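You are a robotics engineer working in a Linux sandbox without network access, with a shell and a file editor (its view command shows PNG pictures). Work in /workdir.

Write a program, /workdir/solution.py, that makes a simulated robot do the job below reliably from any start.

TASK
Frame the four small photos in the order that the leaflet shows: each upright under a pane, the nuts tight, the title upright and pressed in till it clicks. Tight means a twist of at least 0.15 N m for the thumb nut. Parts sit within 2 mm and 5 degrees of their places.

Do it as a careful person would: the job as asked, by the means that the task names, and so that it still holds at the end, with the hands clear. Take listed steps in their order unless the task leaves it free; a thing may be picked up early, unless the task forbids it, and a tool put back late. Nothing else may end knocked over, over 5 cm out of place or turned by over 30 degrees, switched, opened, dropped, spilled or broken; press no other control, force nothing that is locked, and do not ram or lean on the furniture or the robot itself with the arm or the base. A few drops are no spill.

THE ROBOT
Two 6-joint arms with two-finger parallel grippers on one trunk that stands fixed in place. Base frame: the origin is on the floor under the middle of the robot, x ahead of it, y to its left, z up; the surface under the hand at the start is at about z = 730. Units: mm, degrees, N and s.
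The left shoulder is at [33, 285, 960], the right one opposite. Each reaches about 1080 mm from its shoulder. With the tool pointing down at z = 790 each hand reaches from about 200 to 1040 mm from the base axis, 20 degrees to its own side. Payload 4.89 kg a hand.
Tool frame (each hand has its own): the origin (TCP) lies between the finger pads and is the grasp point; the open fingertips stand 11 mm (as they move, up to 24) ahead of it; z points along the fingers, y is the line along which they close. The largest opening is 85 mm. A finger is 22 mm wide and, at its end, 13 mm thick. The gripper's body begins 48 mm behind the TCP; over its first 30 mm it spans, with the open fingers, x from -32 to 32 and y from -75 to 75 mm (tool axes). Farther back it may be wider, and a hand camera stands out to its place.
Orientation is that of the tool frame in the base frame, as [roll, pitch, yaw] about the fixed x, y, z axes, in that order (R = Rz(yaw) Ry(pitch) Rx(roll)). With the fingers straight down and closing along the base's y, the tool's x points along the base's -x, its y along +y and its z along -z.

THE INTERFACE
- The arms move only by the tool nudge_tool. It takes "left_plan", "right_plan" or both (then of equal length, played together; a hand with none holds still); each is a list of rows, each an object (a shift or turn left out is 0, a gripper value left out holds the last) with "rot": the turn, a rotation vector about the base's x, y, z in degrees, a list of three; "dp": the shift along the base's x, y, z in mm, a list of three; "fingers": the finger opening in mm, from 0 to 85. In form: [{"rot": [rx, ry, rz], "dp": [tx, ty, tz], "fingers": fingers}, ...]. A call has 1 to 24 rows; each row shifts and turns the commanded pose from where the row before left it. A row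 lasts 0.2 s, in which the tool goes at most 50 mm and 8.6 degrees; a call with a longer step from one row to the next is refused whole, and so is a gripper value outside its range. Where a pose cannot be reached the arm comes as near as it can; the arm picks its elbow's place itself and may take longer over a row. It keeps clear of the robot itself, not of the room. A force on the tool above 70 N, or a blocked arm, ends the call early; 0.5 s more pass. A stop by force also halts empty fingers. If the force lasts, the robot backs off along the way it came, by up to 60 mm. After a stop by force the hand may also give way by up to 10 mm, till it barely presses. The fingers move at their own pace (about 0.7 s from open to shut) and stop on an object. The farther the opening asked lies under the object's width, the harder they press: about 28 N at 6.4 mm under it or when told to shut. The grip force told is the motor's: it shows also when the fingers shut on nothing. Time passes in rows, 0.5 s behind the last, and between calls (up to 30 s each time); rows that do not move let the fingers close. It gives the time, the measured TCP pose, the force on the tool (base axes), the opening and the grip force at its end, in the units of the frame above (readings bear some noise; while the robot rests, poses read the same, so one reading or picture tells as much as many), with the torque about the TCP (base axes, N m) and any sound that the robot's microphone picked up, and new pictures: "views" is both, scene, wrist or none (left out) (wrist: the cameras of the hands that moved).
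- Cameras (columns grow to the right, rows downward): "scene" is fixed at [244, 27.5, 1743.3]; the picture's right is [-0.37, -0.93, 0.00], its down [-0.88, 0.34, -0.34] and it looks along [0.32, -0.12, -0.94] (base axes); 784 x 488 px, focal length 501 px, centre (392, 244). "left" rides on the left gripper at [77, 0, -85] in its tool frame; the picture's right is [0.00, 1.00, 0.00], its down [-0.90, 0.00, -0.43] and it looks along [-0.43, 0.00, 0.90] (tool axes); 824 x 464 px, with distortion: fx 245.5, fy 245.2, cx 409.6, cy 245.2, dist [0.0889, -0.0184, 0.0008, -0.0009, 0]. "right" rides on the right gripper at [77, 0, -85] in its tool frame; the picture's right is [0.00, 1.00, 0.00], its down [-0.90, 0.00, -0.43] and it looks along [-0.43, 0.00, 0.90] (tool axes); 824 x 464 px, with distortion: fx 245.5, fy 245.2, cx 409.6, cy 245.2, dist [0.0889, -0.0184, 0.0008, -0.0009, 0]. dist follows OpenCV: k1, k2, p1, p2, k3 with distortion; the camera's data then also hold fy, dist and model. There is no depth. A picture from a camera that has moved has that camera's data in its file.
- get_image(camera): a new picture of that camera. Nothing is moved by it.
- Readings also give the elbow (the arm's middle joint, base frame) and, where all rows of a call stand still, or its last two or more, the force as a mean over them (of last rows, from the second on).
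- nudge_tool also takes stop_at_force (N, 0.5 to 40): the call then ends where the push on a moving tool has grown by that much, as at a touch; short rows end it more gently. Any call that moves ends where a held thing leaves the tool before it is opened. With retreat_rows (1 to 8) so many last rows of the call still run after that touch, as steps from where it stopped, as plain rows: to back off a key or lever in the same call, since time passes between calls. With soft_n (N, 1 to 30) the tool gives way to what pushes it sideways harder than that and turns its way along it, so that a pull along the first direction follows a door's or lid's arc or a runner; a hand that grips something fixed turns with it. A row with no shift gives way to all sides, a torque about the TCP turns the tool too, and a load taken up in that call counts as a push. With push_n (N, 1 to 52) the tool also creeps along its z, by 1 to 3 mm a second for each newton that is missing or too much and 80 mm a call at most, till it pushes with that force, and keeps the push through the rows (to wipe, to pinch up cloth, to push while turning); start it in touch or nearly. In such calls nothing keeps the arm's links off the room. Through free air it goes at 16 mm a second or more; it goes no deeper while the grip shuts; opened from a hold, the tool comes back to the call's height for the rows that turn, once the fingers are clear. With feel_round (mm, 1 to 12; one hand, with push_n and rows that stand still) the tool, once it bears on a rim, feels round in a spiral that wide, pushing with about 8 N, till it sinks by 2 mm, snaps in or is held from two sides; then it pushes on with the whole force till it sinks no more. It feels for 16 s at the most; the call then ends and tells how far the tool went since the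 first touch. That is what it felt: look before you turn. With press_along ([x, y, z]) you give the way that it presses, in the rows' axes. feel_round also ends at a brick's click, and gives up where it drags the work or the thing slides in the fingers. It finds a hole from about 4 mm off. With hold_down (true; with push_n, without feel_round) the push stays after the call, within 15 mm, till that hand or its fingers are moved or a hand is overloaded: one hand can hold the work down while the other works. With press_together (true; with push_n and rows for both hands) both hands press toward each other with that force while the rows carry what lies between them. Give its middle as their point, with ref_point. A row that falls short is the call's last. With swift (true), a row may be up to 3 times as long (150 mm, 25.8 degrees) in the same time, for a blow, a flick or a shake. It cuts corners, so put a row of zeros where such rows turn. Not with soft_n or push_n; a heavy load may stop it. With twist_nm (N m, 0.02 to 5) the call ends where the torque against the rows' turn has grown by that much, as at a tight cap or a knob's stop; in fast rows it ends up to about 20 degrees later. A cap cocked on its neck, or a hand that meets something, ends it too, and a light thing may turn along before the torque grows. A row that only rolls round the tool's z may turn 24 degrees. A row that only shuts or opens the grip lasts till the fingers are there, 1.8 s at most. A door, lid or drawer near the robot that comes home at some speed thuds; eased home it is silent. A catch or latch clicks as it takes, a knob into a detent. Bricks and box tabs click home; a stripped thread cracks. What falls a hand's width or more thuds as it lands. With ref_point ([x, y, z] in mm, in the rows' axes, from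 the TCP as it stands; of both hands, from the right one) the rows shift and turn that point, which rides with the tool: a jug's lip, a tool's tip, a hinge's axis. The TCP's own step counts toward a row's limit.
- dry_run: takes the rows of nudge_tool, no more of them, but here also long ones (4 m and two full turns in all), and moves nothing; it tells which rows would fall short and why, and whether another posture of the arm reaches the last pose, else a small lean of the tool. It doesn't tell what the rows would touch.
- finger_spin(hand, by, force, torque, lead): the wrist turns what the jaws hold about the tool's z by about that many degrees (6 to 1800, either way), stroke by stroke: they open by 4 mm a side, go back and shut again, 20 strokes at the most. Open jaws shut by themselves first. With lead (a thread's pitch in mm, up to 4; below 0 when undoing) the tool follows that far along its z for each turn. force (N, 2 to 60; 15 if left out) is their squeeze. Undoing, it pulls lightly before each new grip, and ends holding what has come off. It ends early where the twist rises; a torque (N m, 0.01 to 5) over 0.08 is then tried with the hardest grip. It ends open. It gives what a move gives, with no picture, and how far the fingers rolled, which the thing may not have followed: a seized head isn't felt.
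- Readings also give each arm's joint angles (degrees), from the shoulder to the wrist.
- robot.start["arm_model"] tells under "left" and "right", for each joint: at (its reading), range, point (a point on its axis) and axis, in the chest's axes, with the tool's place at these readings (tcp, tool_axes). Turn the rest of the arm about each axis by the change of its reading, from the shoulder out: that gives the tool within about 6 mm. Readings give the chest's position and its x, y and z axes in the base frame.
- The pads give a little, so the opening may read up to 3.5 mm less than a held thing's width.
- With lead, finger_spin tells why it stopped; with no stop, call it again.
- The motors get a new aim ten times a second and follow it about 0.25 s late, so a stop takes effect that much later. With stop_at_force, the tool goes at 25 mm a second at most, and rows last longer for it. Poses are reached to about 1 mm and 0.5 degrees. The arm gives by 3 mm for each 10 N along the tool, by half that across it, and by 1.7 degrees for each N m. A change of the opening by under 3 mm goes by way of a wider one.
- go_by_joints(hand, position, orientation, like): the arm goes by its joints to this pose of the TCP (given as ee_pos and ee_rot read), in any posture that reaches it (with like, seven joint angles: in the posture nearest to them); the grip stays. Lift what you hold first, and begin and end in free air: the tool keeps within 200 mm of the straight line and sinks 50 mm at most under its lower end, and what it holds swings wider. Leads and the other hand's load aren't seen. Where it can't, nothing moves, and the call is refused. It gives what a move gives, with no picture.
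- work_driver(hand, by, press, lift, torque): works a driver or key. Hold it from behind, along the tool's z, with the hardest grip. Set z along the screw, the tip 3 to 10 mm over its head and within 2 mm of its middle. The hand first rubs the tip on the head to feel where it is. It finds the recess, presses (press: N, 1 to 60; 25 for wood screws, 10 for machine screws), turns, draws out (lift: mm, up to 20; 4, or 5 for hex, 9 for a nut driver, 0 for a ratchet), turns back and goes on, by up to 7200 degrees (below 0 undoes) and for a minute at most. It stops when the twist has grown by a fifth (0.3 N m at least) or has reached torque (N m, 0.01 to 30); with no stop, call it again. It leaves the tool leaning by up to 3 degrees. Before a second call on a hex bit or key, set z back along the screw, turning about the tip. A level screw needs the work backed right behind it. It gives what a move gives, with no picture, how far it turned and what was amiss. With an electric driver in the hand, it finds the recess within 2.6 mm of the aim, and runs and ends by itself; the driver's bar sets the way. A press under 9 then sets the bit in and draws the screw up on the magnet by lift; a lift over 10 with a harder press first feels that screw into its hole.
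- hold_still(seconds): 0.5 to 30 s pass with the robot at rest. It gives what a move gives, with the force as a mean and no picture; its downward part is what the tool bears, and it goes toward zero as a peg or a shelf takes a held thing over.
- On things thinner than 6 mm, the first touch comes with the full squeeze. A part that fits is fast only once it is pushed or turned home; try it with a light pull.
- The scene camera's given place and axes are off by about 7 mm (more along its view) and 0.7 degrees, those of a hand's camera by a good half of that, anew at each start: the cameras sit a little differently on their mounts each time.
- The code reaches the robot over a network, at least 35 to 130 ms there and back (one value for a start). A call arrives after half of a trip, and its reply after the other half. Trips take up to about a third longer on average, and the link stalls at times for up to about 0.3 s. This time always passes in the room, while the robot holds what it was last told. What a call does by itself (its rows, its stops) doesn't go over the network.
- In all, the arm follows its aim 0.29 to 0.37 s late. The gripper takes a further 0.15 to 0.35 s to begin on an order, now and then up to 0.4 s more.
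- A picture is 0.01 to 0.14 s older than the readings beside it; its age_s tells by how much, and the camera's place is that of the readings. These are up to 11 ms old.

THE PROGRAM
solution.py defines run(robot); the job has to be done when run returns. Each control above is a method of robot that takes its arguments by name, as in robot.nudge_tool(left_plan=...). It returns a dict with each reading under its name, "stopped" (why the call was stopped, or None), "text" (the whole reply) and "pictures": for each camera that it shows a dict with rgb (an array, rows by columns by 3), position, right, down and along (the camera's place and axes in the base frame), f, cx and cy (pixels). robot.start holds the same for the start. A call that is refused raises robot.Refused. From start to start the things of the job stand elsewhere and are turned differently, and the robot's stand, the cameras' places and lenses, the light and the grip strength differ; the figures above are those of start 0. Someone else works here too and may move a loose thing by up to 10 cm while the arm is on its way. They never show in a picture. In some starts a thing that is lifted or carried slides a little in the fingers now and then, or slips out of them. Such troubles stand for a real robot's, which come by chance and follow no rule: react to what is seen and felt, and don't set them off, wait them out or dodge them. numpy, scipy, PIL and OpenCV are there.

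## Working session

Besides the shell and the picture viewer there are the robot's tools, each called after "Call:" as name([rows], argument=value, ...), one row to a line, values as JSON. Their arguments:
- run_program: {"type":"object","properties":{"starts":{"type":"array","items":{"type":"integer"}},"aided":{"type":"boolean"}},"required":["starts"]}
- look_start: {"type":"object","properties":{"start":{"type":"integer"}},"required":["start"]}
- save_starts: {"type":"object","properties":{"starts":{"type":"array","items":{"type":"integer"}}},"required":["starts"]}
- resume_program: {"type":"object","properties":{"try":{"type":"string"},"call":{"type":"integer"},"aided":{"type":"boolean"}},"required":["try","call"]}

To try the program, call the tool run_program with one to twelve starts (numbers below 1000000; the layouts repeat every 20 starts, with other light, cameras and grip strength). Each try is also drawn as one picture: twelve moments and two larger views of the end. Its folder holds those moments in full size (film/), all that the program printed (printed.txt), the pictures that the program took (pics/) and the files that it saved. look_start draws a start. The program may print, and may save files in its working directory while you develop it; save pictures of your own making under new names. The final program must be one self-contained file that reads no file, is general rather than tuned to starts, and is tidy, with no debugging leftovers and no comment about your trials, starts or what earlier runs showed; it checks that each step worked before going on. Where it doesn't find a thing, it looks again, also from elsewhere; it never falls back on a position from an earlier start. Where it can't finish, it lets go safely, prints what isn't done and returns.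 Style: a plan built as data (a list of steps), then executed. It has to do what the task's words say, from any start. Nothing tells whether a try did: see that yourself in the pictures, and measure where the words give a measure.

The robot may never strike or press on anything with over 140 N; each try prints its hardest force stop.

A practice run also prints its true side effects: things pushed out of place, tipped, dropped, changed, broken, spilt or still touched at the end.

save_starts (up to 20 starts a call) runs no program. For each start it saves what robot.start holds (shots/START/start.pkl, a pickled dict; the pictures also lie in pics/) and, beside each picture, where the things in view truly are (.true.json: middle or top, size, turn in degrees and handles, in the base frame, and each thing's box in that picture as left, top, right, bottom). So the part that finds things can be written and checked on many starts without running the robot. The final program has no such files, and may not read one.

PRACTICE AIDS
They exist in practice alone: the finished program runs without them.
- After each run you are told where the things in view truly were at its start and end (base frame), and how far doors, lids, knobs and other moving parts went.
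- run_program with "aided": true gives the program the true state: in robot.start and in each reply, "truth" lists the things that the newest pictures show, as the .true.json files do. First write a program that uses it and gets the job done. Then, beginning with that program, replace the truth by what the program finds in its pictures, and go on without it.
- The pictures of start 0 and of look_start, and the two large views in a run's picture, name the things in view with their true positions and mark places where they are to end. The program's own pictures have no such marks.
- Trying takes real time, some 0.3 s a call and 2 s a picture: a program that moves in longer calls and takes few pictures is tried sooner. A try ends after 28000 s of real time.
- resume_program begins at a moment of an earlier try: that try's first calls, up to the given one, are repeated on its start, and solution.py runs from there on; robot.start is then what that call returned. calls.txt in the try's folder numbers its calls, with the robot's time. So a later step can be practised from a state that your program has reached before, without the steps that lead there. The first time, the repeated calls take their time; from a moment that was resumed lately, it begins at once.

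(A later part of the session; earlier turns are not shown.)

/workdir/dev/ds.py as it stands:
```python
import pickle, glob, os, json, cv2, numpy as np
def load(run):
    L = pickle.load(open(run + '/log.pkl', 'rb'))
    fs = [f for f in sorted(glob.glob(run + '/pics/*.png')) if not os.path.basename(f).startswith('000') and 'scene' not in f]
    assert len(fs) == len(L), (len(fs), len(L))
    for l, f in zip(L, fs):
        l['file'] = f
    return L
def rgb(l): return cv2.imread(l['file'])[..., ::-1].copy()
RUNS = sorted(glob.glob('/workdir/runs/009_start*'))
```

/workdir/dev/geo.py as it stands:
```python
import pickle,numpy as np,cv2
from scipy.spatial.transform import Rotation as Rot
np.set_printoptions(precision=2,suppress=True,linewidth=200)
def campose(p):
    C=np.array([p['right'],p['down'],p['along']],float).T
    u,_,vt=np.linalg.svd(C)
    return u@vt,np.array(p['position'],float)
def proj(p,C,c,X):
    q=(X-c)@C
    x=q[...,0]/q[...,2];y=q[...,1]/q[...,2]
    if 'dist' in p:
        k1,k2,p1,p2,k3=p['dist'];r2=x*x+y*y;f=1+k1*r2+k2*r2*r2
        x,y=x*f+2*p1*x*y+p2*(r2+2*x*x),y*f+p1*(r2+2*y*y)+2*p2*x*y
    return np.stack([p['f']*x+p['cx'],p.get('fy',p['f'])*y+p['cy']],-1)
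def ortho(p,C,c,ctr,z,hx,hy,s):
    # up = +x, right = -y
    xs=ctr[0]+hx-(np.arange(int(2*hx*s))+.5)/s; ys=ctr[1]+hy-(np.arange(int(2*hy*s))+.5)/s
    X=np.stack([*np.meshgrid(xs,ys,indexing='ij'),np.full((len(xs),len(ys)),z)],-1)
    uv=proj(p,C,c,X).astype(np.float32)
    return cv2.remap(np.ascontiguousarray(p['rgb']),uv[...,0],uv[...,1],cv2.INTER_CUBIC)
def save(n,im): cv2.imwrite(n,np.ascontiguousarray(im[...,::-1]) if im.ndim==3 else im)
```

View /tmp/a.png

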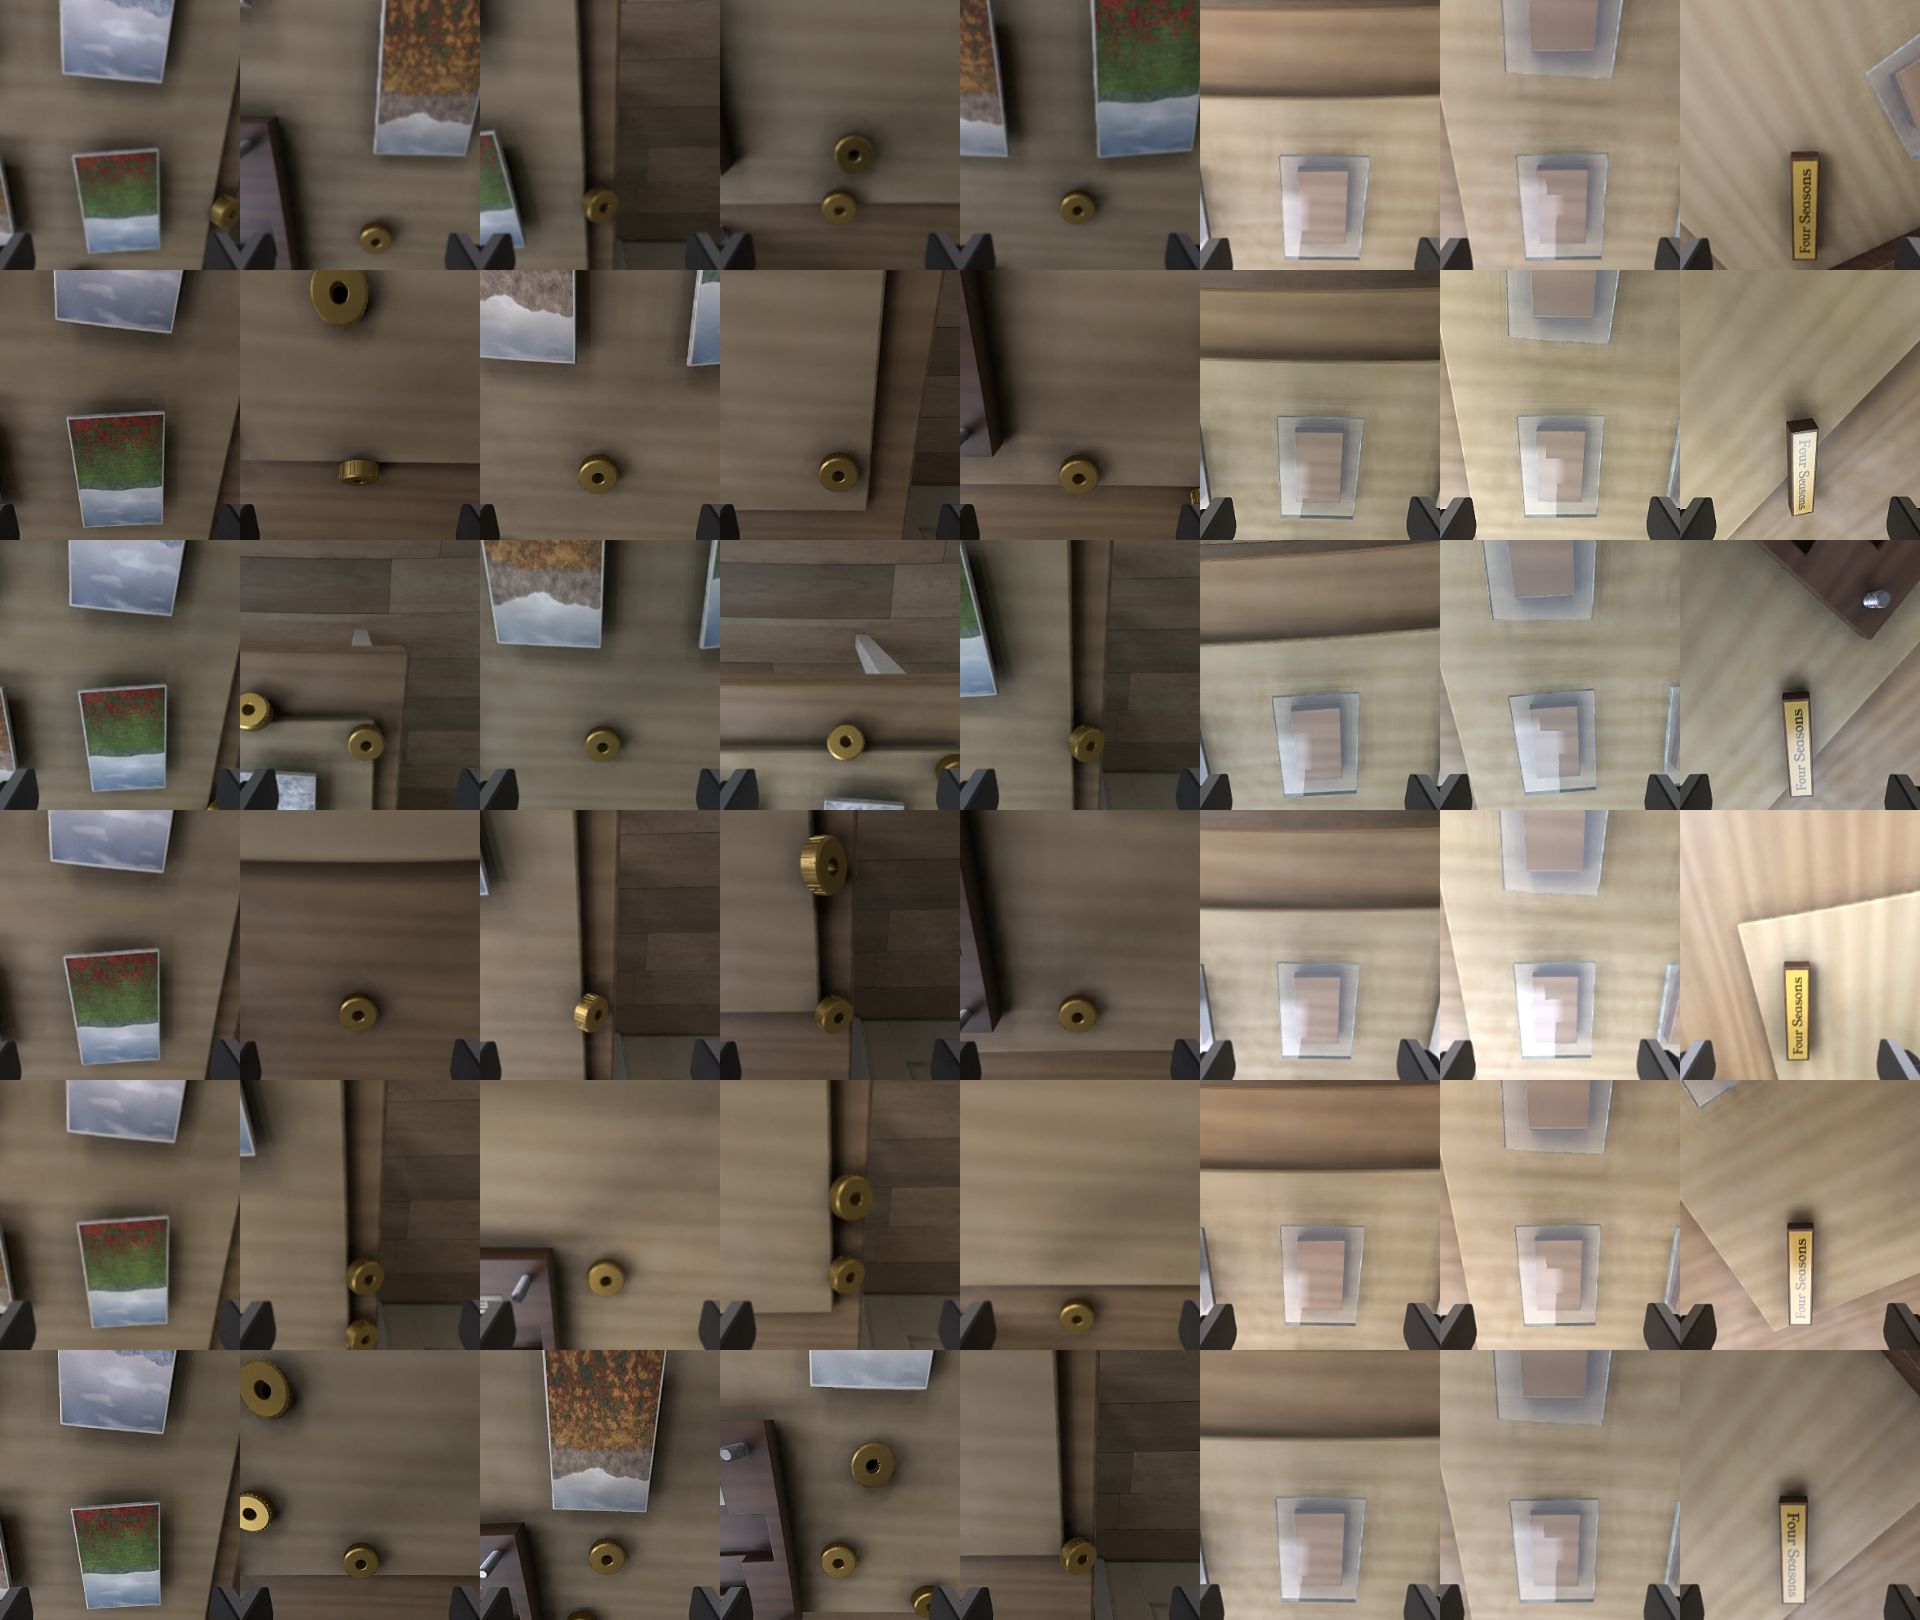

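View /tmp/b.png

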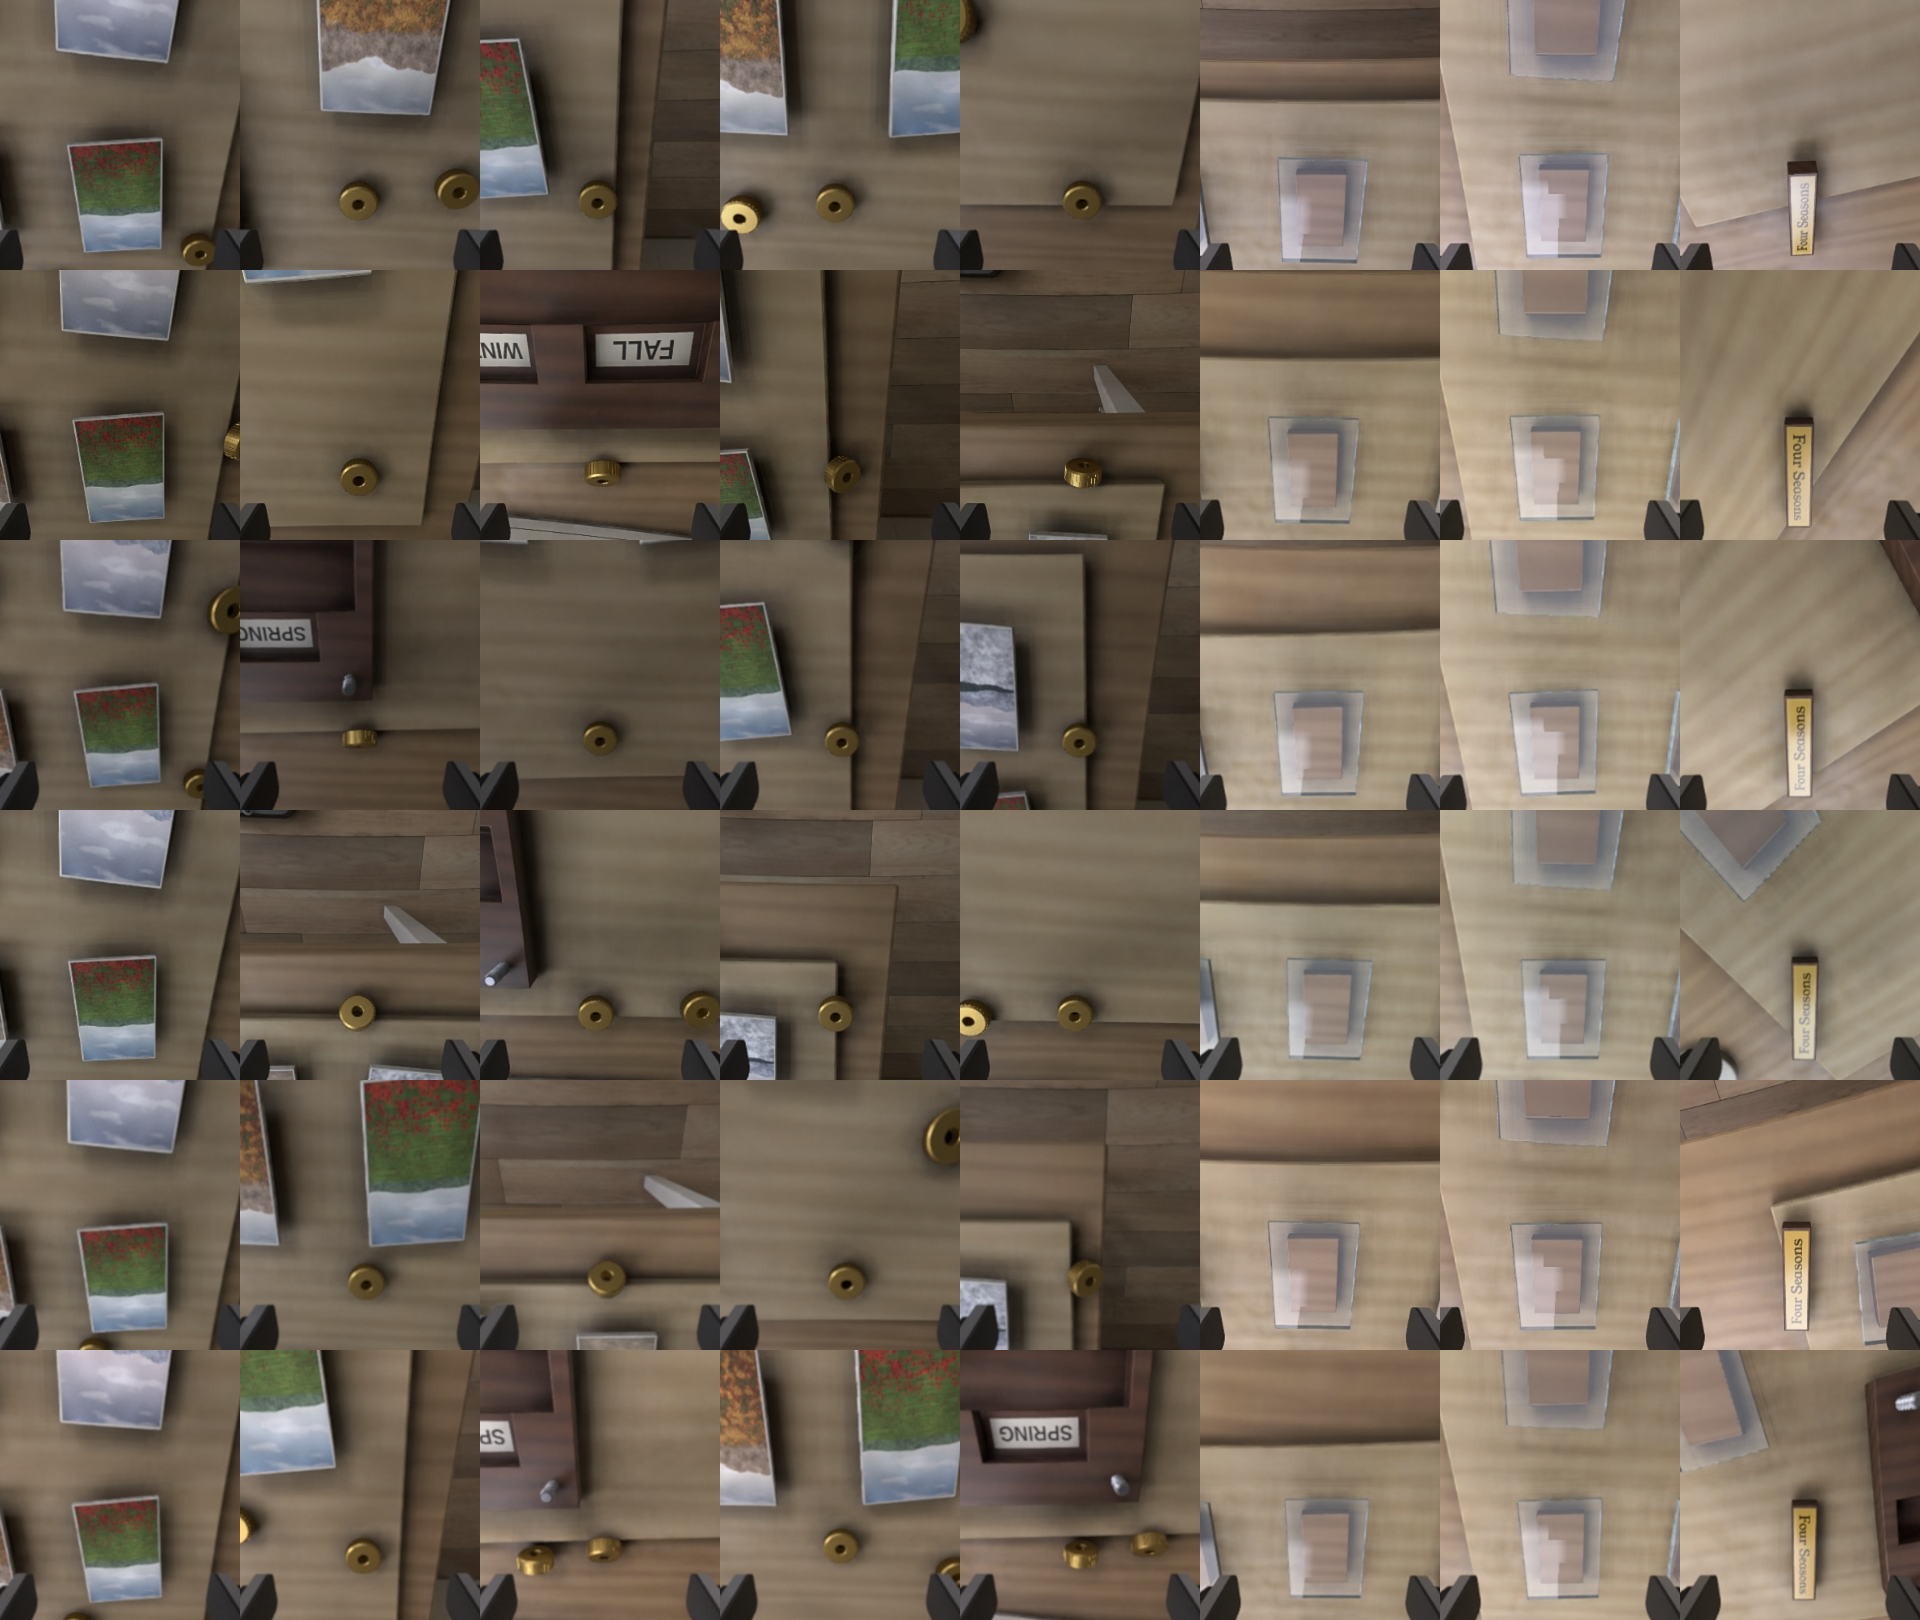

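```bash
cd /workdir/dev; python -c "
from ds import *
ims=[]
for r,i in ((0,8),(1,8),(1,33),(4,33),(0,37),(1,37),(3,37),(7,37)):
    L=load(RUNS[r]); ims.append(cv2.resize(cv2.imread(L[i]['file'])[190:330,355:465],None,fx=4,fy=4,interpolation=cv2.INTER_CUBIC))
cv2.imwrite('/tmp/a.png',np.vstack([np.hstack(ims[:4]),np.hstack(ims[4:])]))
"; ls ../runs/008_start0/pics | head -60; ls ../runs/003_start0/pics | grep png | tr '\n' ' '; python -c "
import pickle
L=pickle.load(open('/workdir/runs/003_start0/log.pkl','rb'))
for i,l in enumerate(L): print(i,l['h'],l['last'][l['h']+'_ee_pos'],l['last'][l['h']+'_width'])
"
```

```text
000_left.json
000_left.png
000_right.json
000_right.png
000_scene.json
000_scene.png
017_right.json
017_right.png
021_left.json
021_left.png
023_left.json
023_left.png
033_left.json
033_left.png
040_left.json
040_left.png
042_left.json
042_left.png
045_scene.json
045_scene.png
048_scene.json
048_scene.png
051_scene.json
051_scene.png
052_left.json
052_left.png
054_left.json
054_left.png
057_right.json
057_right.png
065_right.json
065_right.png
067_right.json
067_right.png
069_right.json
069_right.png
070_scene.json
070_scene.png
078_right.json
078_right.png
079_scene.json
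079_scene.png
000_left.png 000_right.png 000_scene.png 003_left.png 006_left.png 008_left.png 010_left.png 013_left.png 015_left.png 017_left.png 020_left.png 022_left.png 025_left.png 027_left.png 029_left.png 032_left.png 034_left.png 037_left.png 042_right.png 044_right.png 047_right.png 049_right.png 051_right.png 054_right.png 056_right.png 059_right.png 061_right.png 064_right.png 066_right.png 068_right.png 071_right.png 073_right.png 076_right.png 086_right.png 093_right.png 101_right.png 108_right.png 115_right.png 122_right.png 129_right.png 136_right.png 143_right.png 0 left [518.4, -49.1, 862.9] 85.3
1 left [560.0, -49.8, 856.6] 85.3
2 left [489.8, -48.2, 852.7] 85.3
3 left [534.6, -95.5, 853.9] 85.3
4 left [531.3, -7.3, 853.1] 85.3
5 left [533.2, -45.3, 862.4] 85.3
6 left [527.5, -46.6, 862.1] 85.3
7 left [529.8, -44.9, 861.3] 85.3
8 left [530.1, -44.0, 861.4] 85.3
9 left [516.3, -50.8, 861.6] 85.3
10 left [704.5, -47.8, 835.1] 85.3
11 left [732.8, -50.9, 829.9] 85.3
12 left [676.1, -49.8, 825.8] 85.3
13 left [706.8, -50.5, 835.3] 85.3
14 left [706.2, -50.1, 833.6] 85.3
15 right [512.5, -48.9, 864.0] 85.3
16 right [563.0, -52.2, 857.2] 85.3
17 right [490.1, -50.4, 853.2] 85.3
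18 right [533.6, -94.3, 851.1] 85.3
19 right [532.0, -5.4, 853.2] 85.3
20 right [532.8, -46.6, 863.7] 85.3
21 right [526.9, -45.8, 861.8] 85.3
22 right [534.9, -55.6, 861.2] 85.3
23 right [527.3, -53.0, 860.7] 85.3
24 right [516.2, -49.3, 862.8] 85.3
25 right [708.1, -53.8, 831.0] 85.3
26 right [731.4, -47.7, 831.9] 85.3
27 right [672.8, -50.1, 827.8] 85.3
28 right [707.5, -48.4, 834.8] 85.3
29 right [706.5, -49.9, 835.6] 85.3
30 right [745.1, -385.9, 771.6] 85.3
31 right [744.5, -385.6, 771.9] 70.4
32 right [744.3, -385.1, 772.5] 60.4
33 right [745.1, -384.4, 772.5] 50.3
34 right [743.9, -385.0, 772.2] 40.2
35 right [744.4, -385.1, 771.0] 28.3
36 right [745.0, -385.1, 770.6] 20.3
37 right [744.3, -385.6, 771.4] 10.7
38 right [745.2, -385.8, 772.2] 0.2
```

View /tmp/a.png

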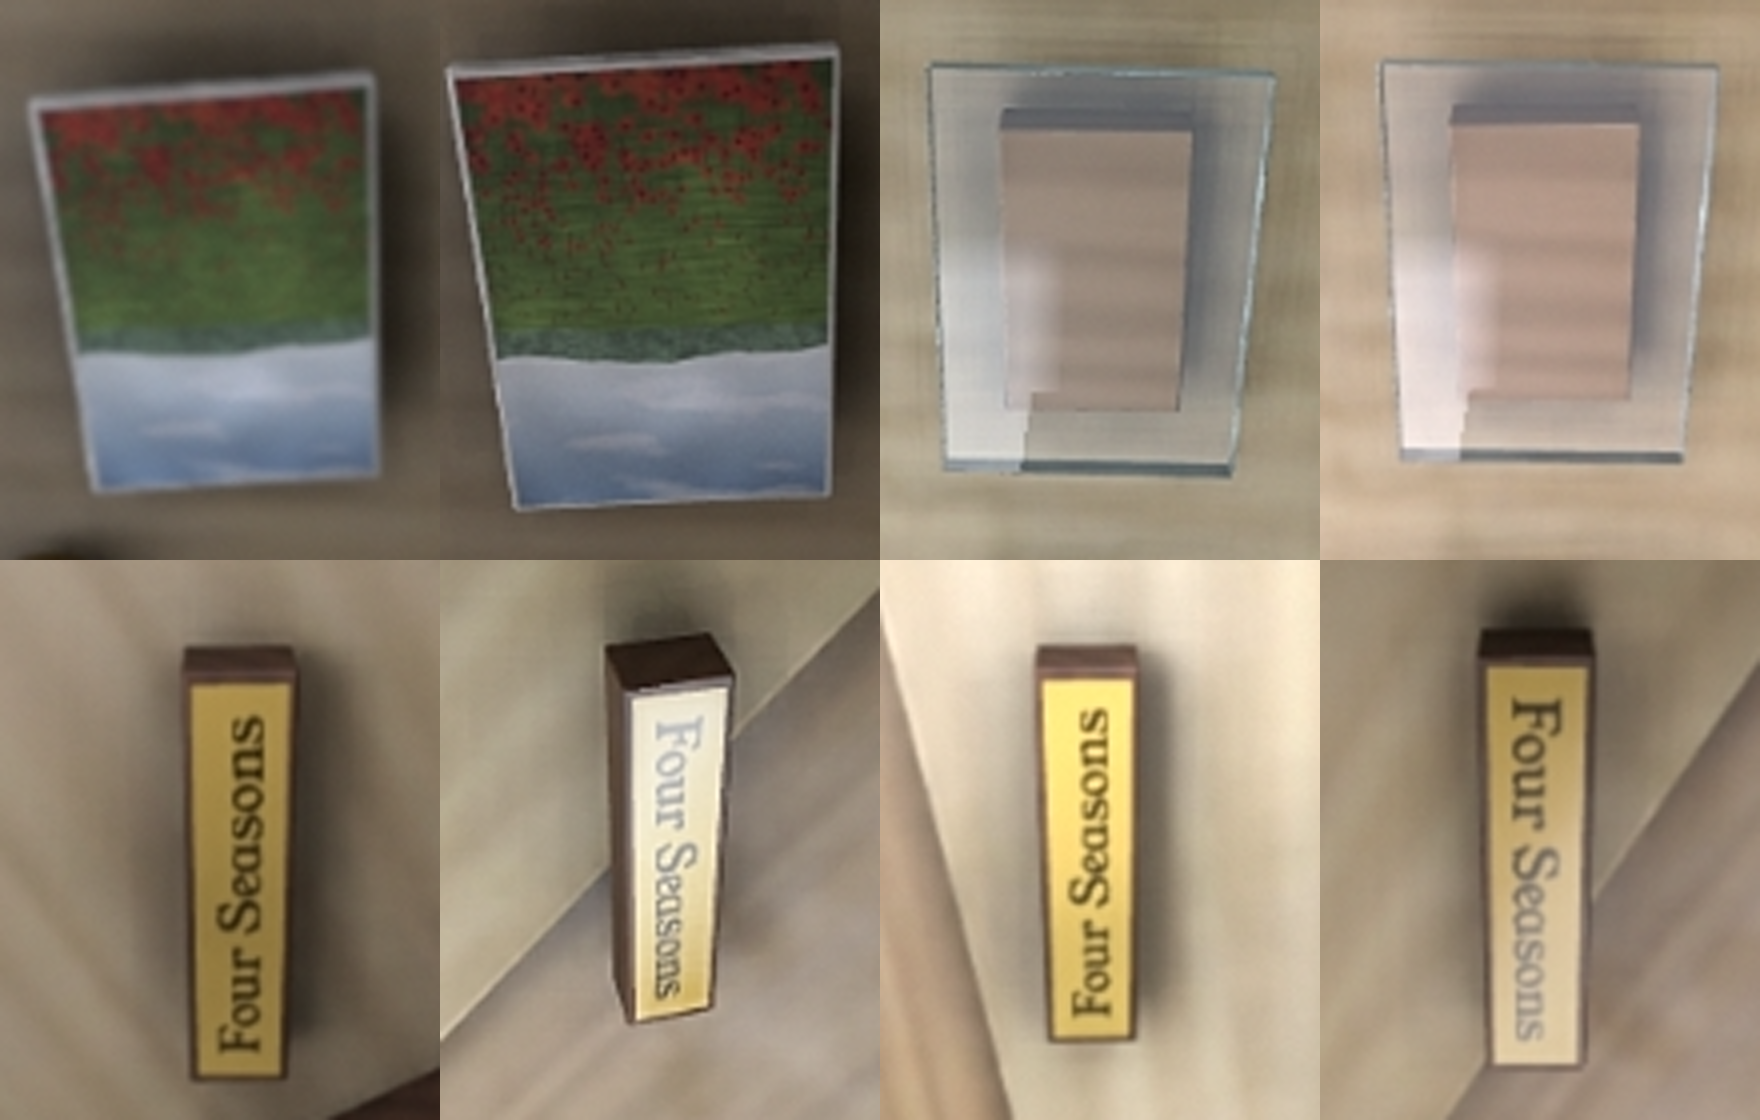

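```bash
cd /workdir/dev; cat > m1.py <<'EOF'
from geo import *
L=pickle.load(open('../runs/003_start0/log.pkl','rb'))
TIPW = [0, 20, 28.3, 40.2, 50.3, 60.4, 70.4, 85.3]; TIPZ = [24.1, 24.2, 23.6, 22.3, 20.9, 18.9, 16.4, 11.0]
x0=np.array([-2.9,3.4,-7.8,-.25,-.15,.28])
C0=Rot.from_euler('zyx',[90,-25.5,0],degrees=True).as_matrix()
C=C0@Rot.from_rotvec(x0[3:],degrees=True).as_matrix(); c=np.array([77,0,-85])+C0@x0[:3]
ims=[]
for i in (30,32,33,35,36,38):
    l=L[i];p=dict(l['pic']);p['cx']-=.5;p['cy']-=.5
    w=l['last']['right_width'];t=np.interp(w,TIPW,TIPZ);a=w/2
    im=(255*(p['rgb']/255.)**.6).astype(np.uint8).copy()
    for s in (1,-1):
        for pts in ([(x,s*y,z) for x in (-11.5,11.5) for y,z in ((a,t),(a+8,t),(a+14,t-12),(a+14,t-45),(a,t-45))],
                    [(x,s*y,z) for x in (-20,20) for y,z in ((a+3,t-38),(a+28,t-42),(a+34,t-65),(70,-70),(5,-70))]):
            uv=proj(p,C,c,np.array(pts,float))
            cv2.polylines(im,[cv2.convexHull(uv.round().astype(np.int32))],True,(255,0,0))
    pts=[(x,y,-48) for x in (-32,32) for y in (-30,30)]
    cv2.polylines(im,[cv2.convexHull(proj(p,C,c,np.array(pts,float)).round().astype(np.int32))],True,(0,255,0))
    ims.append(im[200:])
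im=np.vstack([np.hstack(ims[i:i+2]) for i in (0,2,4)])
b=np.hstack([cv2.imread('../runs/008_start0/pics/'+n)[...,::-1] for n in ('040_left.png','069_right.png')])
save('/tmp/a.png',np.vstack([im,b]))
EOF
python m1.py
```

```text
(no output)
```

View /tmp/a.png

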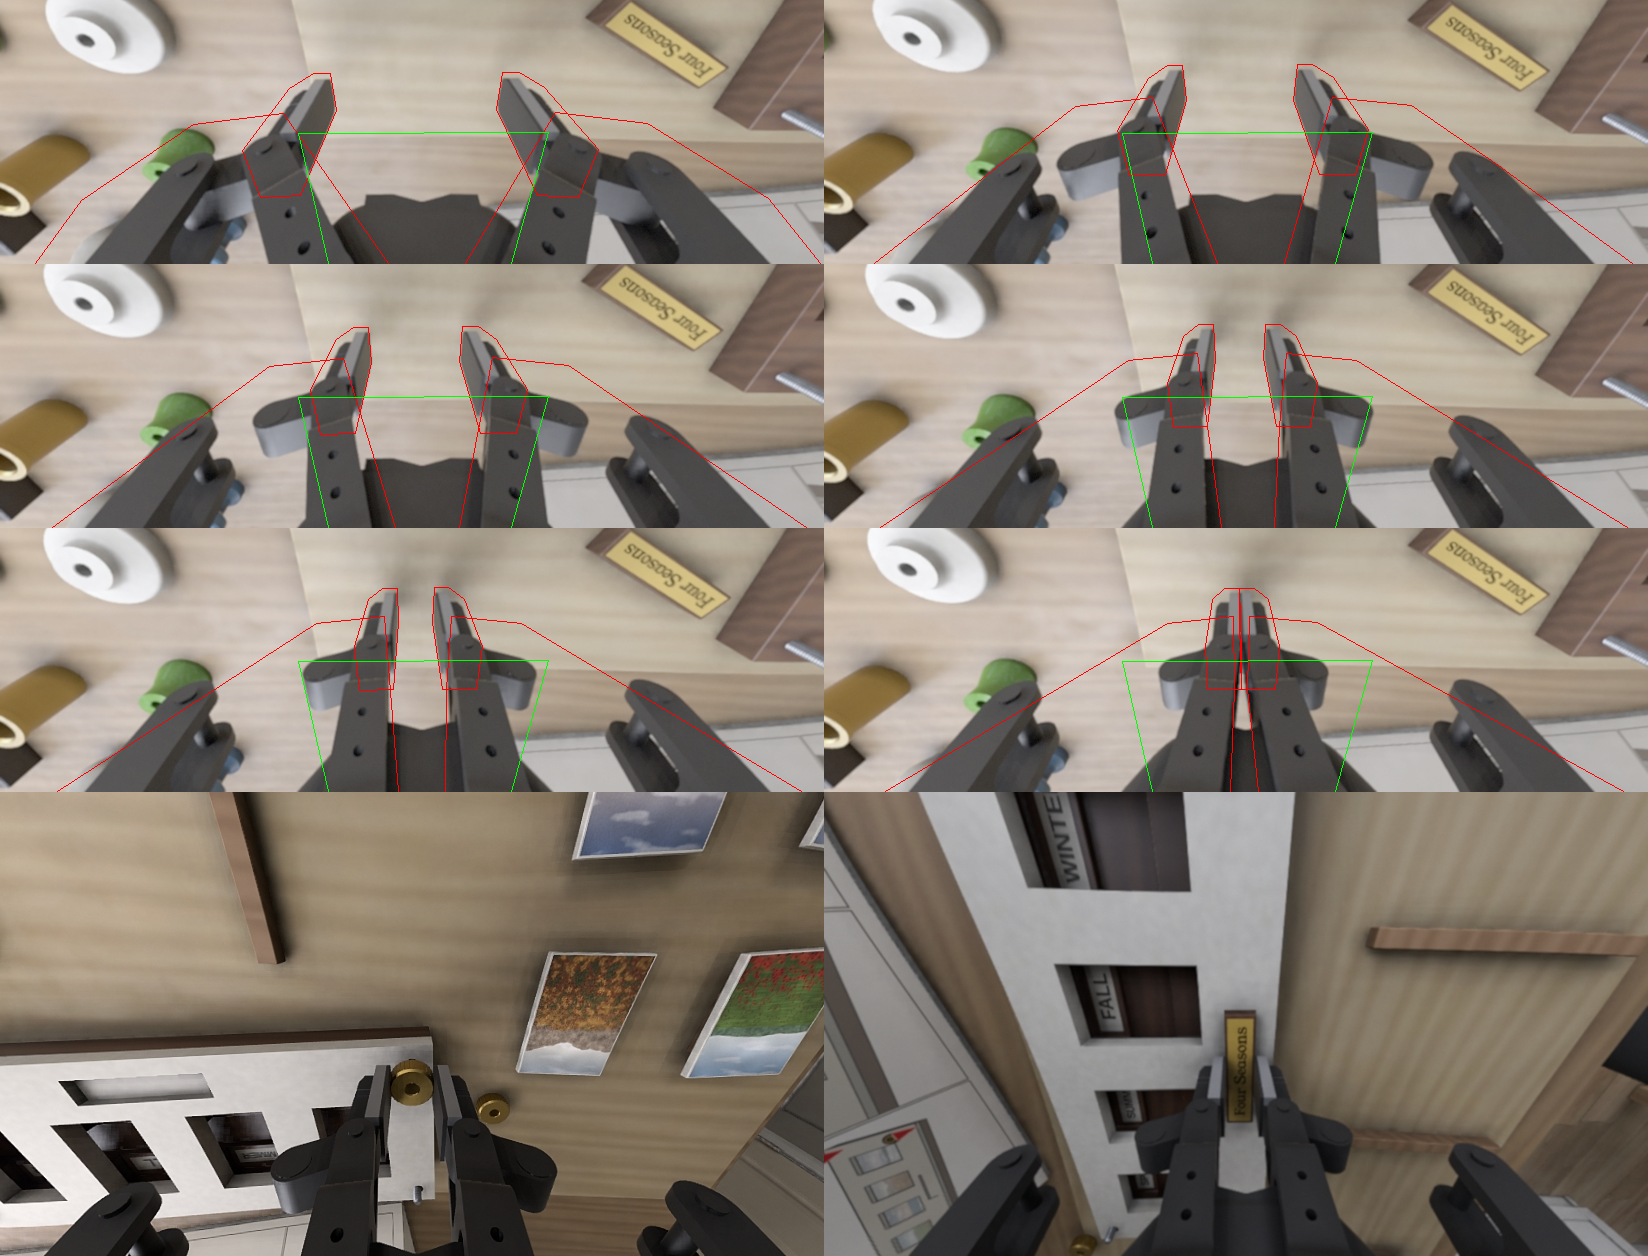

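```bash
cd /workdir/dev; cat > see.py <<'EOF'
"""Frames four photos: photos, panes, front, thumb nuts and title, in the leaflet's order."""
import cv2
import numpy as np
from scipy.ndimage import gaussian_filter1d
from scipy.spatial.transform import Rotation

# ---------------------------------------------------------------- the kit and the robot
# A part's frame has its origin in the part's middle, x toward the top of the picture,
# y to the picture's left and z out of the face. Lengths are mm, angles degrees.

SIZE = {'back': (130, 320, 18), 'front': (130, 320, 10), 'photo': (72, 50, 4),
        'pane': (72, 50, 4), 'title': (16, 70, 12), 'nut': (22, 22, 10)}
POCKETS = [(7, 108), (7, 36), (7, -36), (7, -108)]
WINDOW = (64, 42)
STUDS = [(53, 148), (-53, -148), (-53, 148), (53, -148)]
SLOT = (-46, 0)
LABEL = (-49, 0), (11, 60.5)

DOWN = np.diag([-1.0, 1.0, -1.0])
TIP = ([0, 20, 28.3, 40.2, 50.3, 60.4, 70.4, 85.3], [24.1, 24.2, 23.6, 22.3, 20.9, 18.9, 16.4, 11.0])


# ---------------------------------------------------------------- poses

def turn(*rotvec):
    return Rotation.from_rotvec(np.ravel(rotvec), degrees=True).as_matrix()


def pose(p=(0, 0, 0), R=np.eye(3)):
    T = np.eye(4)
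    T[:3, :3], T[:3, 3] = R, p
    return T


def flat(x, y, z, yaw=0.0):
    return pose((x, y, z), turn(0, 0, yaw))


def carry(T, points):
    return np.asarray(points, float) @ T[:3, :3].T + T[:3, 3]


def shifted(T, change):
    """T moved by change[:3] and turned about its own origin by change[3:], in the outer axes."""
    return pose(T[:3, 3] + change[:3], turn(change[3:]) @ T[:3, :3])


def yaw_of(T):
    return np.degrees(np.arctan2(T[1, 0] - T[0, 1], T[0, 0] + T[1, 1]))


def tilt_of(T):
    return np.degrees(np.arccos(np.clip(T[2, 2], -1, 1)))


def wrap(angle, period=360):
    return (angle + period / 2) % period - period / 2


def apart(A, B):
    return np.linalg.norm(A[:2, 3] - B[:2, 3])


def tip(opening):
    """How far the fingertips stand ahead of the TCP."""
    return float(np.interp(opening, *TIP))


MOUNT = pose((77, 0, -85), Rotation.from_euler('zy', [90, -25.5], degrees=True).as_matrix())


# ---------------------------------------------------------------- pictures

class View:
    """A picture with its camera's pose and a mask of what the hand leaves free."""

    def __init__(self, picture, tool=None, mount=None, opening=None):
        self.rgb = np.asarray(picture['rgb'], np.float32)
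        self.focal = np.array([picture['f'], picture.get('fy', picture['f'])])
        self.centre = np.array([picture['cx'], picture['cy']]) - 0.5
        self.dist = picture.get('dist', np.zeros(5))
        self.free = np.zeros(self.rgb.shape[:2], np.uint8)
        self.free[4:-4, 4:-4] = 1
        self.tool = tool
        if tool is None:
            axes = np.array([picture['right'], picture['down'], picture['along']], float).T
            self.camera = pose(picture['position'], Rotation.from_matrix(axes).as_matrix())
        else:
            self.camera = tool @ mount
            self.hide_hand(opening)

    def project(self, points):
        q = (points - self.camera[:3, 3]) @ self.camera[:3, :3]
        x, y = (np.clip(q[..., i] / np.maximum(q[..., 2], 1.0), -m, m) for i, m in ((0, 1.7), (1, 1.1)))
        k1, k2, p1, p2, _ = self.dist
        r2 = x * x + y * y
        gain = 1 + k1 * r2 + k2 * r2 * r2
        return np.stack([x * gain + 2 * p1 * x * y + p2 * (r2 + 2 * x * x),
                         y * gain + 2 * p2 * x * y + p1 * (r2 + 2 * y * y)], -1) * self.focal + self.centre

    def hide(self, corners):
        hull = cv2.convexHull(self.project(corners).round().astype(np.int32))
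        cv2.fillConvexPoly(self.free, hull, 0)

    def hide_hand(self, opening):
        a, t = opening / 2, tip(opening)
        finger = 12.5, [(a - 1, t + 1), (a + 9, t + 1), (a + 15, t - 12), (a + 15, t - 45), (a - 1, t - 45)]
        links = 20, [(a + 1, t - 42), (a + 30, t - 44), (a + 34, t - 65), (70, -50), (76, -70), (a / 3, -70)]
        body = 36, [(0, -62), (30, -62), (30, -75), (0, -75)]
        for half, outline in finger, links, body:
            for side in 1, -1:
                self.hide(carry(self.tool, [(x, side * y, z) for x in (-half, half) for y, z in outline]))

    def sample(self, uv):
        uv = uv.astype(np.float32)
        return cv2.remap(self.rgb, uv[..., 0], uv[..., 1], cv2.INTER_LINEAR, borderMode=cv2.BORDER_REPLICATE)

    def shows(self, uv):
        u, v = (np.clip(uv[..., i].round().astype(int), 0, self.free.shape[1 - i] - 1) for i in (0, 1))
        return self.free[v, u] > 0

    def rectify(self, T, half, step):
        """The plane z = 0 of frame T, rows along x and columns along y, and where it is seen."""
        x, y = (np.arange(-round(h / step), round(h / step) + 1) * step for h in half)
        grid = np.stack([*np.meshgrid(x, y, indexing='ij'), np.zeros((len(x), len(y)))], -1)
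        uv = self.project(carry(T, grid))
        return self.sample(uv), self.shows(uv)


# ---------------------------------------------------------------- edge models
# An edge sample is a row: point, outward normal, tangent, and the cue that is higher inside.

BRIGHT, DARK, BLUE, YELLOW = range(4)


def rim(centre, size, z, cue, eye=None, depth=0, hole=False):
    """Samples round a rectangle. Where the eye sees a side wall, the outline is that wall's foot."""
    rows = []
    for axis, sign in (0, 1), (0, -1), (1, 1), (1, -1):
        n, t = np.eye(3)[axis] * sign, np.eye(3)[1 - axis]
        middle = np.array([*centre, z]) + n * size[axis] / 2
        n = -n if hole else n
        if eye is not None and (eye - middle) @ n > 0:
            if hole:
                continue
            middle[2] -= depth
        span = size[1 - axis] / 2 - 3
        for s in np.linspace(-span, span, max(3, int(span / (2 if span < 40 else 4)))):
            rows.append([*(middle + t * s), *n, *t, cue])
    return rows


def nut_outline(eye):
    rows, face = [], 5 * np.sign(eye[2])
    for a in np.radians(np.arange(0, 360, 12)):
        n, t = np.array([np.cos(a), np.sin(a), 0]), np.array([-np.sin(a), np.cos(a), 0])
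        z = -face if (eye - 11 * n) @ n > 0 else face
        rows.append([*(10.8 * n + (0, 0, 0.9 * z)), *(n + (0, 0, z / 5)) / 2 ** 0.5, *t * 0.4, YELLOW])
        if len(rows) % 3 == 0 and abs(eye[2]) > 0.4 * np.linalg.norm(eye):
            rows.append([*(3.2 * n + (0, 0, face)), *n, *t * 0.2, DARK])
    for side in 1, -1:
        a = np.arctan2(eye[1], eye[0]) + side * np.arccos(11 / max(11, np.hypot(*eye[:2])))
        n = np.array([np.cos(a), np.sin(a), 0])
        if abs(eye[2]) < 0.9 * np.linalg.norm(eye):
            rows += [[*(11 * n + (0, 0, z)), *n, 0, 0, 0.5, YELLOW] for z in (-2, 2)]
    return rows


def outline(kind, eye):
    """The edges of a part as seen from a point given in the part's frame."""
    if kind == 'nut':
        return np.array(nut_outline(eye))
    *size, height = SIZE[kind]
    cue = {'front': BRIGHT, 'photo': BRIGHT, 'pane': BLUE}.get(kind, DARK)
    rows = [] if kind == 'title' else rim((0, 0), size, height / 2, cue, eye, height)
    if kind == 'front':
        for pocket in POCKETS:
            rows += rim(pocket, WINDOW, height / 2, BRIGHT, eye, hole=True)
    elif kind == 'back':
        rows += rim(*LABEL, height / 2, BRIGHT)
    elif kind == 'title':
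        rows += rim((0, 0), (13.5, 67.5), height / 2, BRIGHT)
    return np.array(rows)


def find_edges(view, kind, T, reach):
    """Searches across each model edge, up to reach pixels, for the strongest step of its cue."""
    edges = outline(kind, carry(np.linalg.inv(T), view.camera[:3, 3]))
    points, cue = edges[:, :3], edges[:, 9].astype(int)
    uv = view.project(carry(T, points))
    along = view.project(carry(T, points + edges[:, 6:9])) - uv
    out = view.project(carry(T, points + 0.1 * edges[:, 3:6])) - uv
    normal = along[:, ::-1] * (1, -1) / (np.linalg.norm(along, axis=1, keepdims=True) + 1e-9)
    normal *= np.sign((out * normal).sum(1, keepdims=True))
    s = np.arange(-reach - 3, reach + 3.1, 0.5)
    line = uv[:, None] + normal[:, None] * s[:, None]
    rgb = np.mean([view.sample(line + k * along[:, None]) for k in (-1.5, -0.5, 0.5, 1.5)], 0)
    seen = view.shows(line[:, len(s) // 2 + np.array([-4, 0, 4])]).all(1)
    warm = rgb[..., :2].mean(-1)
    outside = (rgb[..., 2] / (warm + 1))[seen & (cue >= BLUE), -3:]
    tint = rgb[..., 2] - warm * (np.median(outside) if outside.size else 0.75)
    light = rgb.mean(-1)
    signal = np.choose(cue[:, None], [light, -light, 4 * tint, -2 * tint])
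    step = -2 * gaussian_filter1d(signal, 1.6, axis=1, order=1) / (light.mean(1, keepdims=True) + 10)
    step *= view.shows(line)
    k = (step[:, 6:-6] * (1 - 0.3 * (s[6:-6] / reach) ** 2)).argmax(1) + 6
    a, b, c = (step[np.arange(len(k)), k + d] for d in (-1, 0, 1))
    offset = s[k] + 0.5 * np.clip((a - c) / np.minimum(2 * (a - 2 * b + c), -1e-6), -1, 1)
    strength = np.clip(b / 0.06 - 0.3, 0, 1) * (b >= 0.95 * np.maximum(a, c))
    return points[seen], (uv + normal * offset[:, None])[seen], normal[seen], strength[seen], len(edges)


def misfit(view, T, edges):
    points, uv, normal = edges[:3]
    return ((view.project(carry(T, points)) - uv) * normal).sum(1)


def minimise(residuals, weights, x, freedom, tolerance):
    """Robust Gauss-Newton steps; freedom is how far each unknown may be expected to stray from zero."""
    for _ in range(3):
        r = residuals(x)
        J = np.stack([(residuals(x + 0.02 * e) - r) / 0.02 for e in np.eye(len(x))], 1)
        change = np.zeros(len(x))
        for _ in range(3):
            w = weights / (1 + ((r + J @ change) / tolerance) ** 2)
            stiffness = 1 / np.square(freedom)
            change = -np.linalg.solve(J.T @ (J * w[:, None]) + np.diag(stiffness), J.T @ (w * r) + stiffness * x)
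        x = x + change
    return x


LYING = (50, 50, 0.01, 0.01, 0.01, 50)
LEVEL = (50, 50, 30, 0.01, 0.01, 50)
ANYHOW = (50, 50, 30, 30, 30, 50)


def fit(views, kind, guess, freedom=LYING, reaches=(8, 4, 2.5)):
    """Fits a part's edges to pictures. Gives its pose, the share of the seen edges that agree
    with it, and the share of its edges that are in sight."""
    x = np.zeros(6)
    for reach in reaches:
        found = [find_edges(v, kind, shifted(guess, x), reach) for v in views]
        weights = np.concatenate([edges[3] for edges in found])
        if len(weights) < 8:
            return guess, 0.0, 0.0

        def residuals(x):
            T = shifted(guess, x)
            return np.concatenate([misfit(v, T, edges) for v, edges in zip(views, found)])

        x = minimise(residuals, weights, x, freedom, reach / 4)
    agreement = np.mean(weights / (1 + residuals(x) ** 4))
    return shifted(guess, x), agreement, len(weights) / sum(edges[4] for edges in found)


def calibrate(views, front):
    """The camera's pose on the hand and the front's pose, from several views of the front."""
    x, seen = np.zeros(10), []

    def unpack(x):
        return shifted(MOUNT, x[:6]), shifted(front, np.r_[x[6:9], 0, 0, x[9]])

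    def residuals(x):
        mount, T = unpack(x)
        for view in views:
            view.camera = view.tool @ mount
        return np.concatenate([misfit(v, T, edges) for v, edges in zip(views, seen)])

    for view in views:
        own = fit([view], 'front', front, LEVEL, (14, 8, 4))[0]
        own = fit([view], 'front', own, ANYHOW, (4, 2.5))[0]
        seen.append(find_edges(view, 'front', own, 2.5))
    weights = np.concatenate([edges[3] for edges in seen])
    for tolerance in 10, 3, 1, 0.4:
        x = minimise(residuals, weights, x, (20, 20, 20, 2, 2, 2, 99, 99, 99, 99), tolerance)
    agreement = np.mean(weights / (1 + residuals(x) ** 4))
    return *unpack(x), agreement
EOF
cat > t1.py <<'EOF'
from see import *
import ds, time, pickle
np.set_printoptions(precision=2,suppress=True,linewidth=200)
def tool(l): return pose(l['pos'],Rotation.from_euler('xyz',l['rot'],degrees=True).as_matrix())
def view(l,mount=MOUNT): return View(dict(l['cam'],rgb=ds.rgb(l)),tool(l),mount,l['width'])
def tr(l,name): return [t for t in l['truth'] if name in t['name']]
if __name__=='__main__':
  M={}
  for r in ds.RUNS:
    L=ds.load(r)
    for h in ('left','right'):
        ls=[l for l in L if l['h']==h and l['tag']=='cal']
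        t=tr(ls[0],'front')[0]; c=np.array(t['centre'])
        t0=time.time()
        m,F,a=calibrate([view(l) for l in ls],flat(*(c+[3,-3,2]),t['yaw']+91))
        M[r,h]=m
        print(r[-2:],h[0],m[:3,3]-MOUNT[:3,3],Rotation.from_matrix(m[:3,:3]@MOUNT[:3,:3].T).as_rotvec(degrees=True),F[:3,3]-c,round(yaw_of(F),2),round(a,2),round(time.time()-t0,2))
  pickle.dump(M,open('/tmp/mounts.pkl','wb'))
EOF
python t1.py
```

```text
20 l [ 3.39 -0.   -0.85] [-0.16 -0.05  0.58] [ 0.24  0.31 -0.84] -0.44 0.95 0.34
20 r [ 0.   -2.26  6.73] [-0.12  0.2   0.07] [ 0.2   0.27 -0.99] 0.04 0.92 0.3
21 l [-5.85  0.85 13.63] [ 0.   -0.49  0.02] [-0.09  0.39 -0.74] -0.77 0.91 0.29
21 r [-0.32 -1.91 -0.21] [-0.27  0.15 -0.3 ] [-0.06  0.15 -2.29] -0.4 0.92 0.29
22 l [-1.71 -3.27  3.95] [-0.04  0.08  0.57] [-0.03  0.18 -2.14] -0.45 0.93 0.28
22 r [ 2.21 -0.63  1.  ] [-0.18 -0.01 -0.31] [-0.01 -0.08 -0.8 ] 0.07 0.92 0.3
24 l [-5.8   1.16 10.59] [-0.61 -0.07  0.62] [ 0.16  0.18 -2.42] -0.39 0.93 0.28
24 r [ 5.59  0.88 -5.84] [-0.29 -0.13 -0.26] [ 0.16 -0.05 -1.69] 0.36 0.94 0.3
25 l [-6.47 -4.27  4.47] [-0.4  -0.3   0.17] [ 0.13  0.04 -0.72] -0.15 0.95 0.33
25 r [ 0.   -1.29 -4.67] [-0.3   0.21 -0.15] [ 0.01  0.04 -0.73] 0.25 0.95 0.31
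27 l [1.66 0.93 2.49] [0.29 0.19 0.78] [ 0.22 -0.04 -0.55] -0.34 0.91 0.28
27 r [-0.09  2.54  5.18] [ 0.13 -0.35 -0.08] [ 0.01 -0.12 -0.58] 0.12 0.93 0.28
29 l [-5.54  0.47 10.47] [-0.07 -0.38  0.25] [-0.41  0.   -1.33] -0.57 0.93 0.29
29 r [ 2.75 -0.5   4.99] [0.24 0.68 0.35] [-0.28 -0.01 -1.03] -0.49 0.93 0.29
32 l [-1.13  0.78  5.71] [ 0.3  -0.26  0.46] [ 0.09 -0.41 -0.97] 0.07 0.9 0.3
32 r [-2.69  1.51  4.31] [-0.16  0.12 -0.43] [ 0.13 -0.44 -1.  ] 0.27 0.93 0.29
33 l [ 0.86 -0.75 -4.7 ] [-0.44 -0.2   0.57] [ 0.1  0.4 -2.5] 0.7 0.94 0.29
33 r [-0.62  0.21  4.61] [-0.41  0.25 -0.31] [ 0.34  0.15 -0.86] 1.67 0.93 0.29
34 l [ 1.27  1.68 -0.96] [-0.1  -0.02 -0.14] [-0.1   0.04 -0.27] -0.91 0.92 0.29
34 r [ 1.3  -2.99 -2.16] [ 0.06  0.06 -0.09] [-0.43  0.01 -1.66] -0.6 0.93 0.29
35 l [-4.15 -3.18  2.9 ] [0.15 0.36 0.52] [ 0.05  0.08 -1.88] -0.37 0.94 0.29
35 r [-3.78  1.42  5.05] [-0.09 -0.17 -0.15] [-0.02 -0.13 -0.93] -0.07 0.92 0.32
38 l [ 0.   -0.6  -4.04] [-0.   -0.02  0.46] [-0.19 -0.2   0.1 ] 1.05 0.97 0.32
38 r [ 1.14 -2.13 -5.35] [ 0.18  0.45 -0.37] [-0.19 -0.24 -1.45] 1.61 0.94 0.31
```

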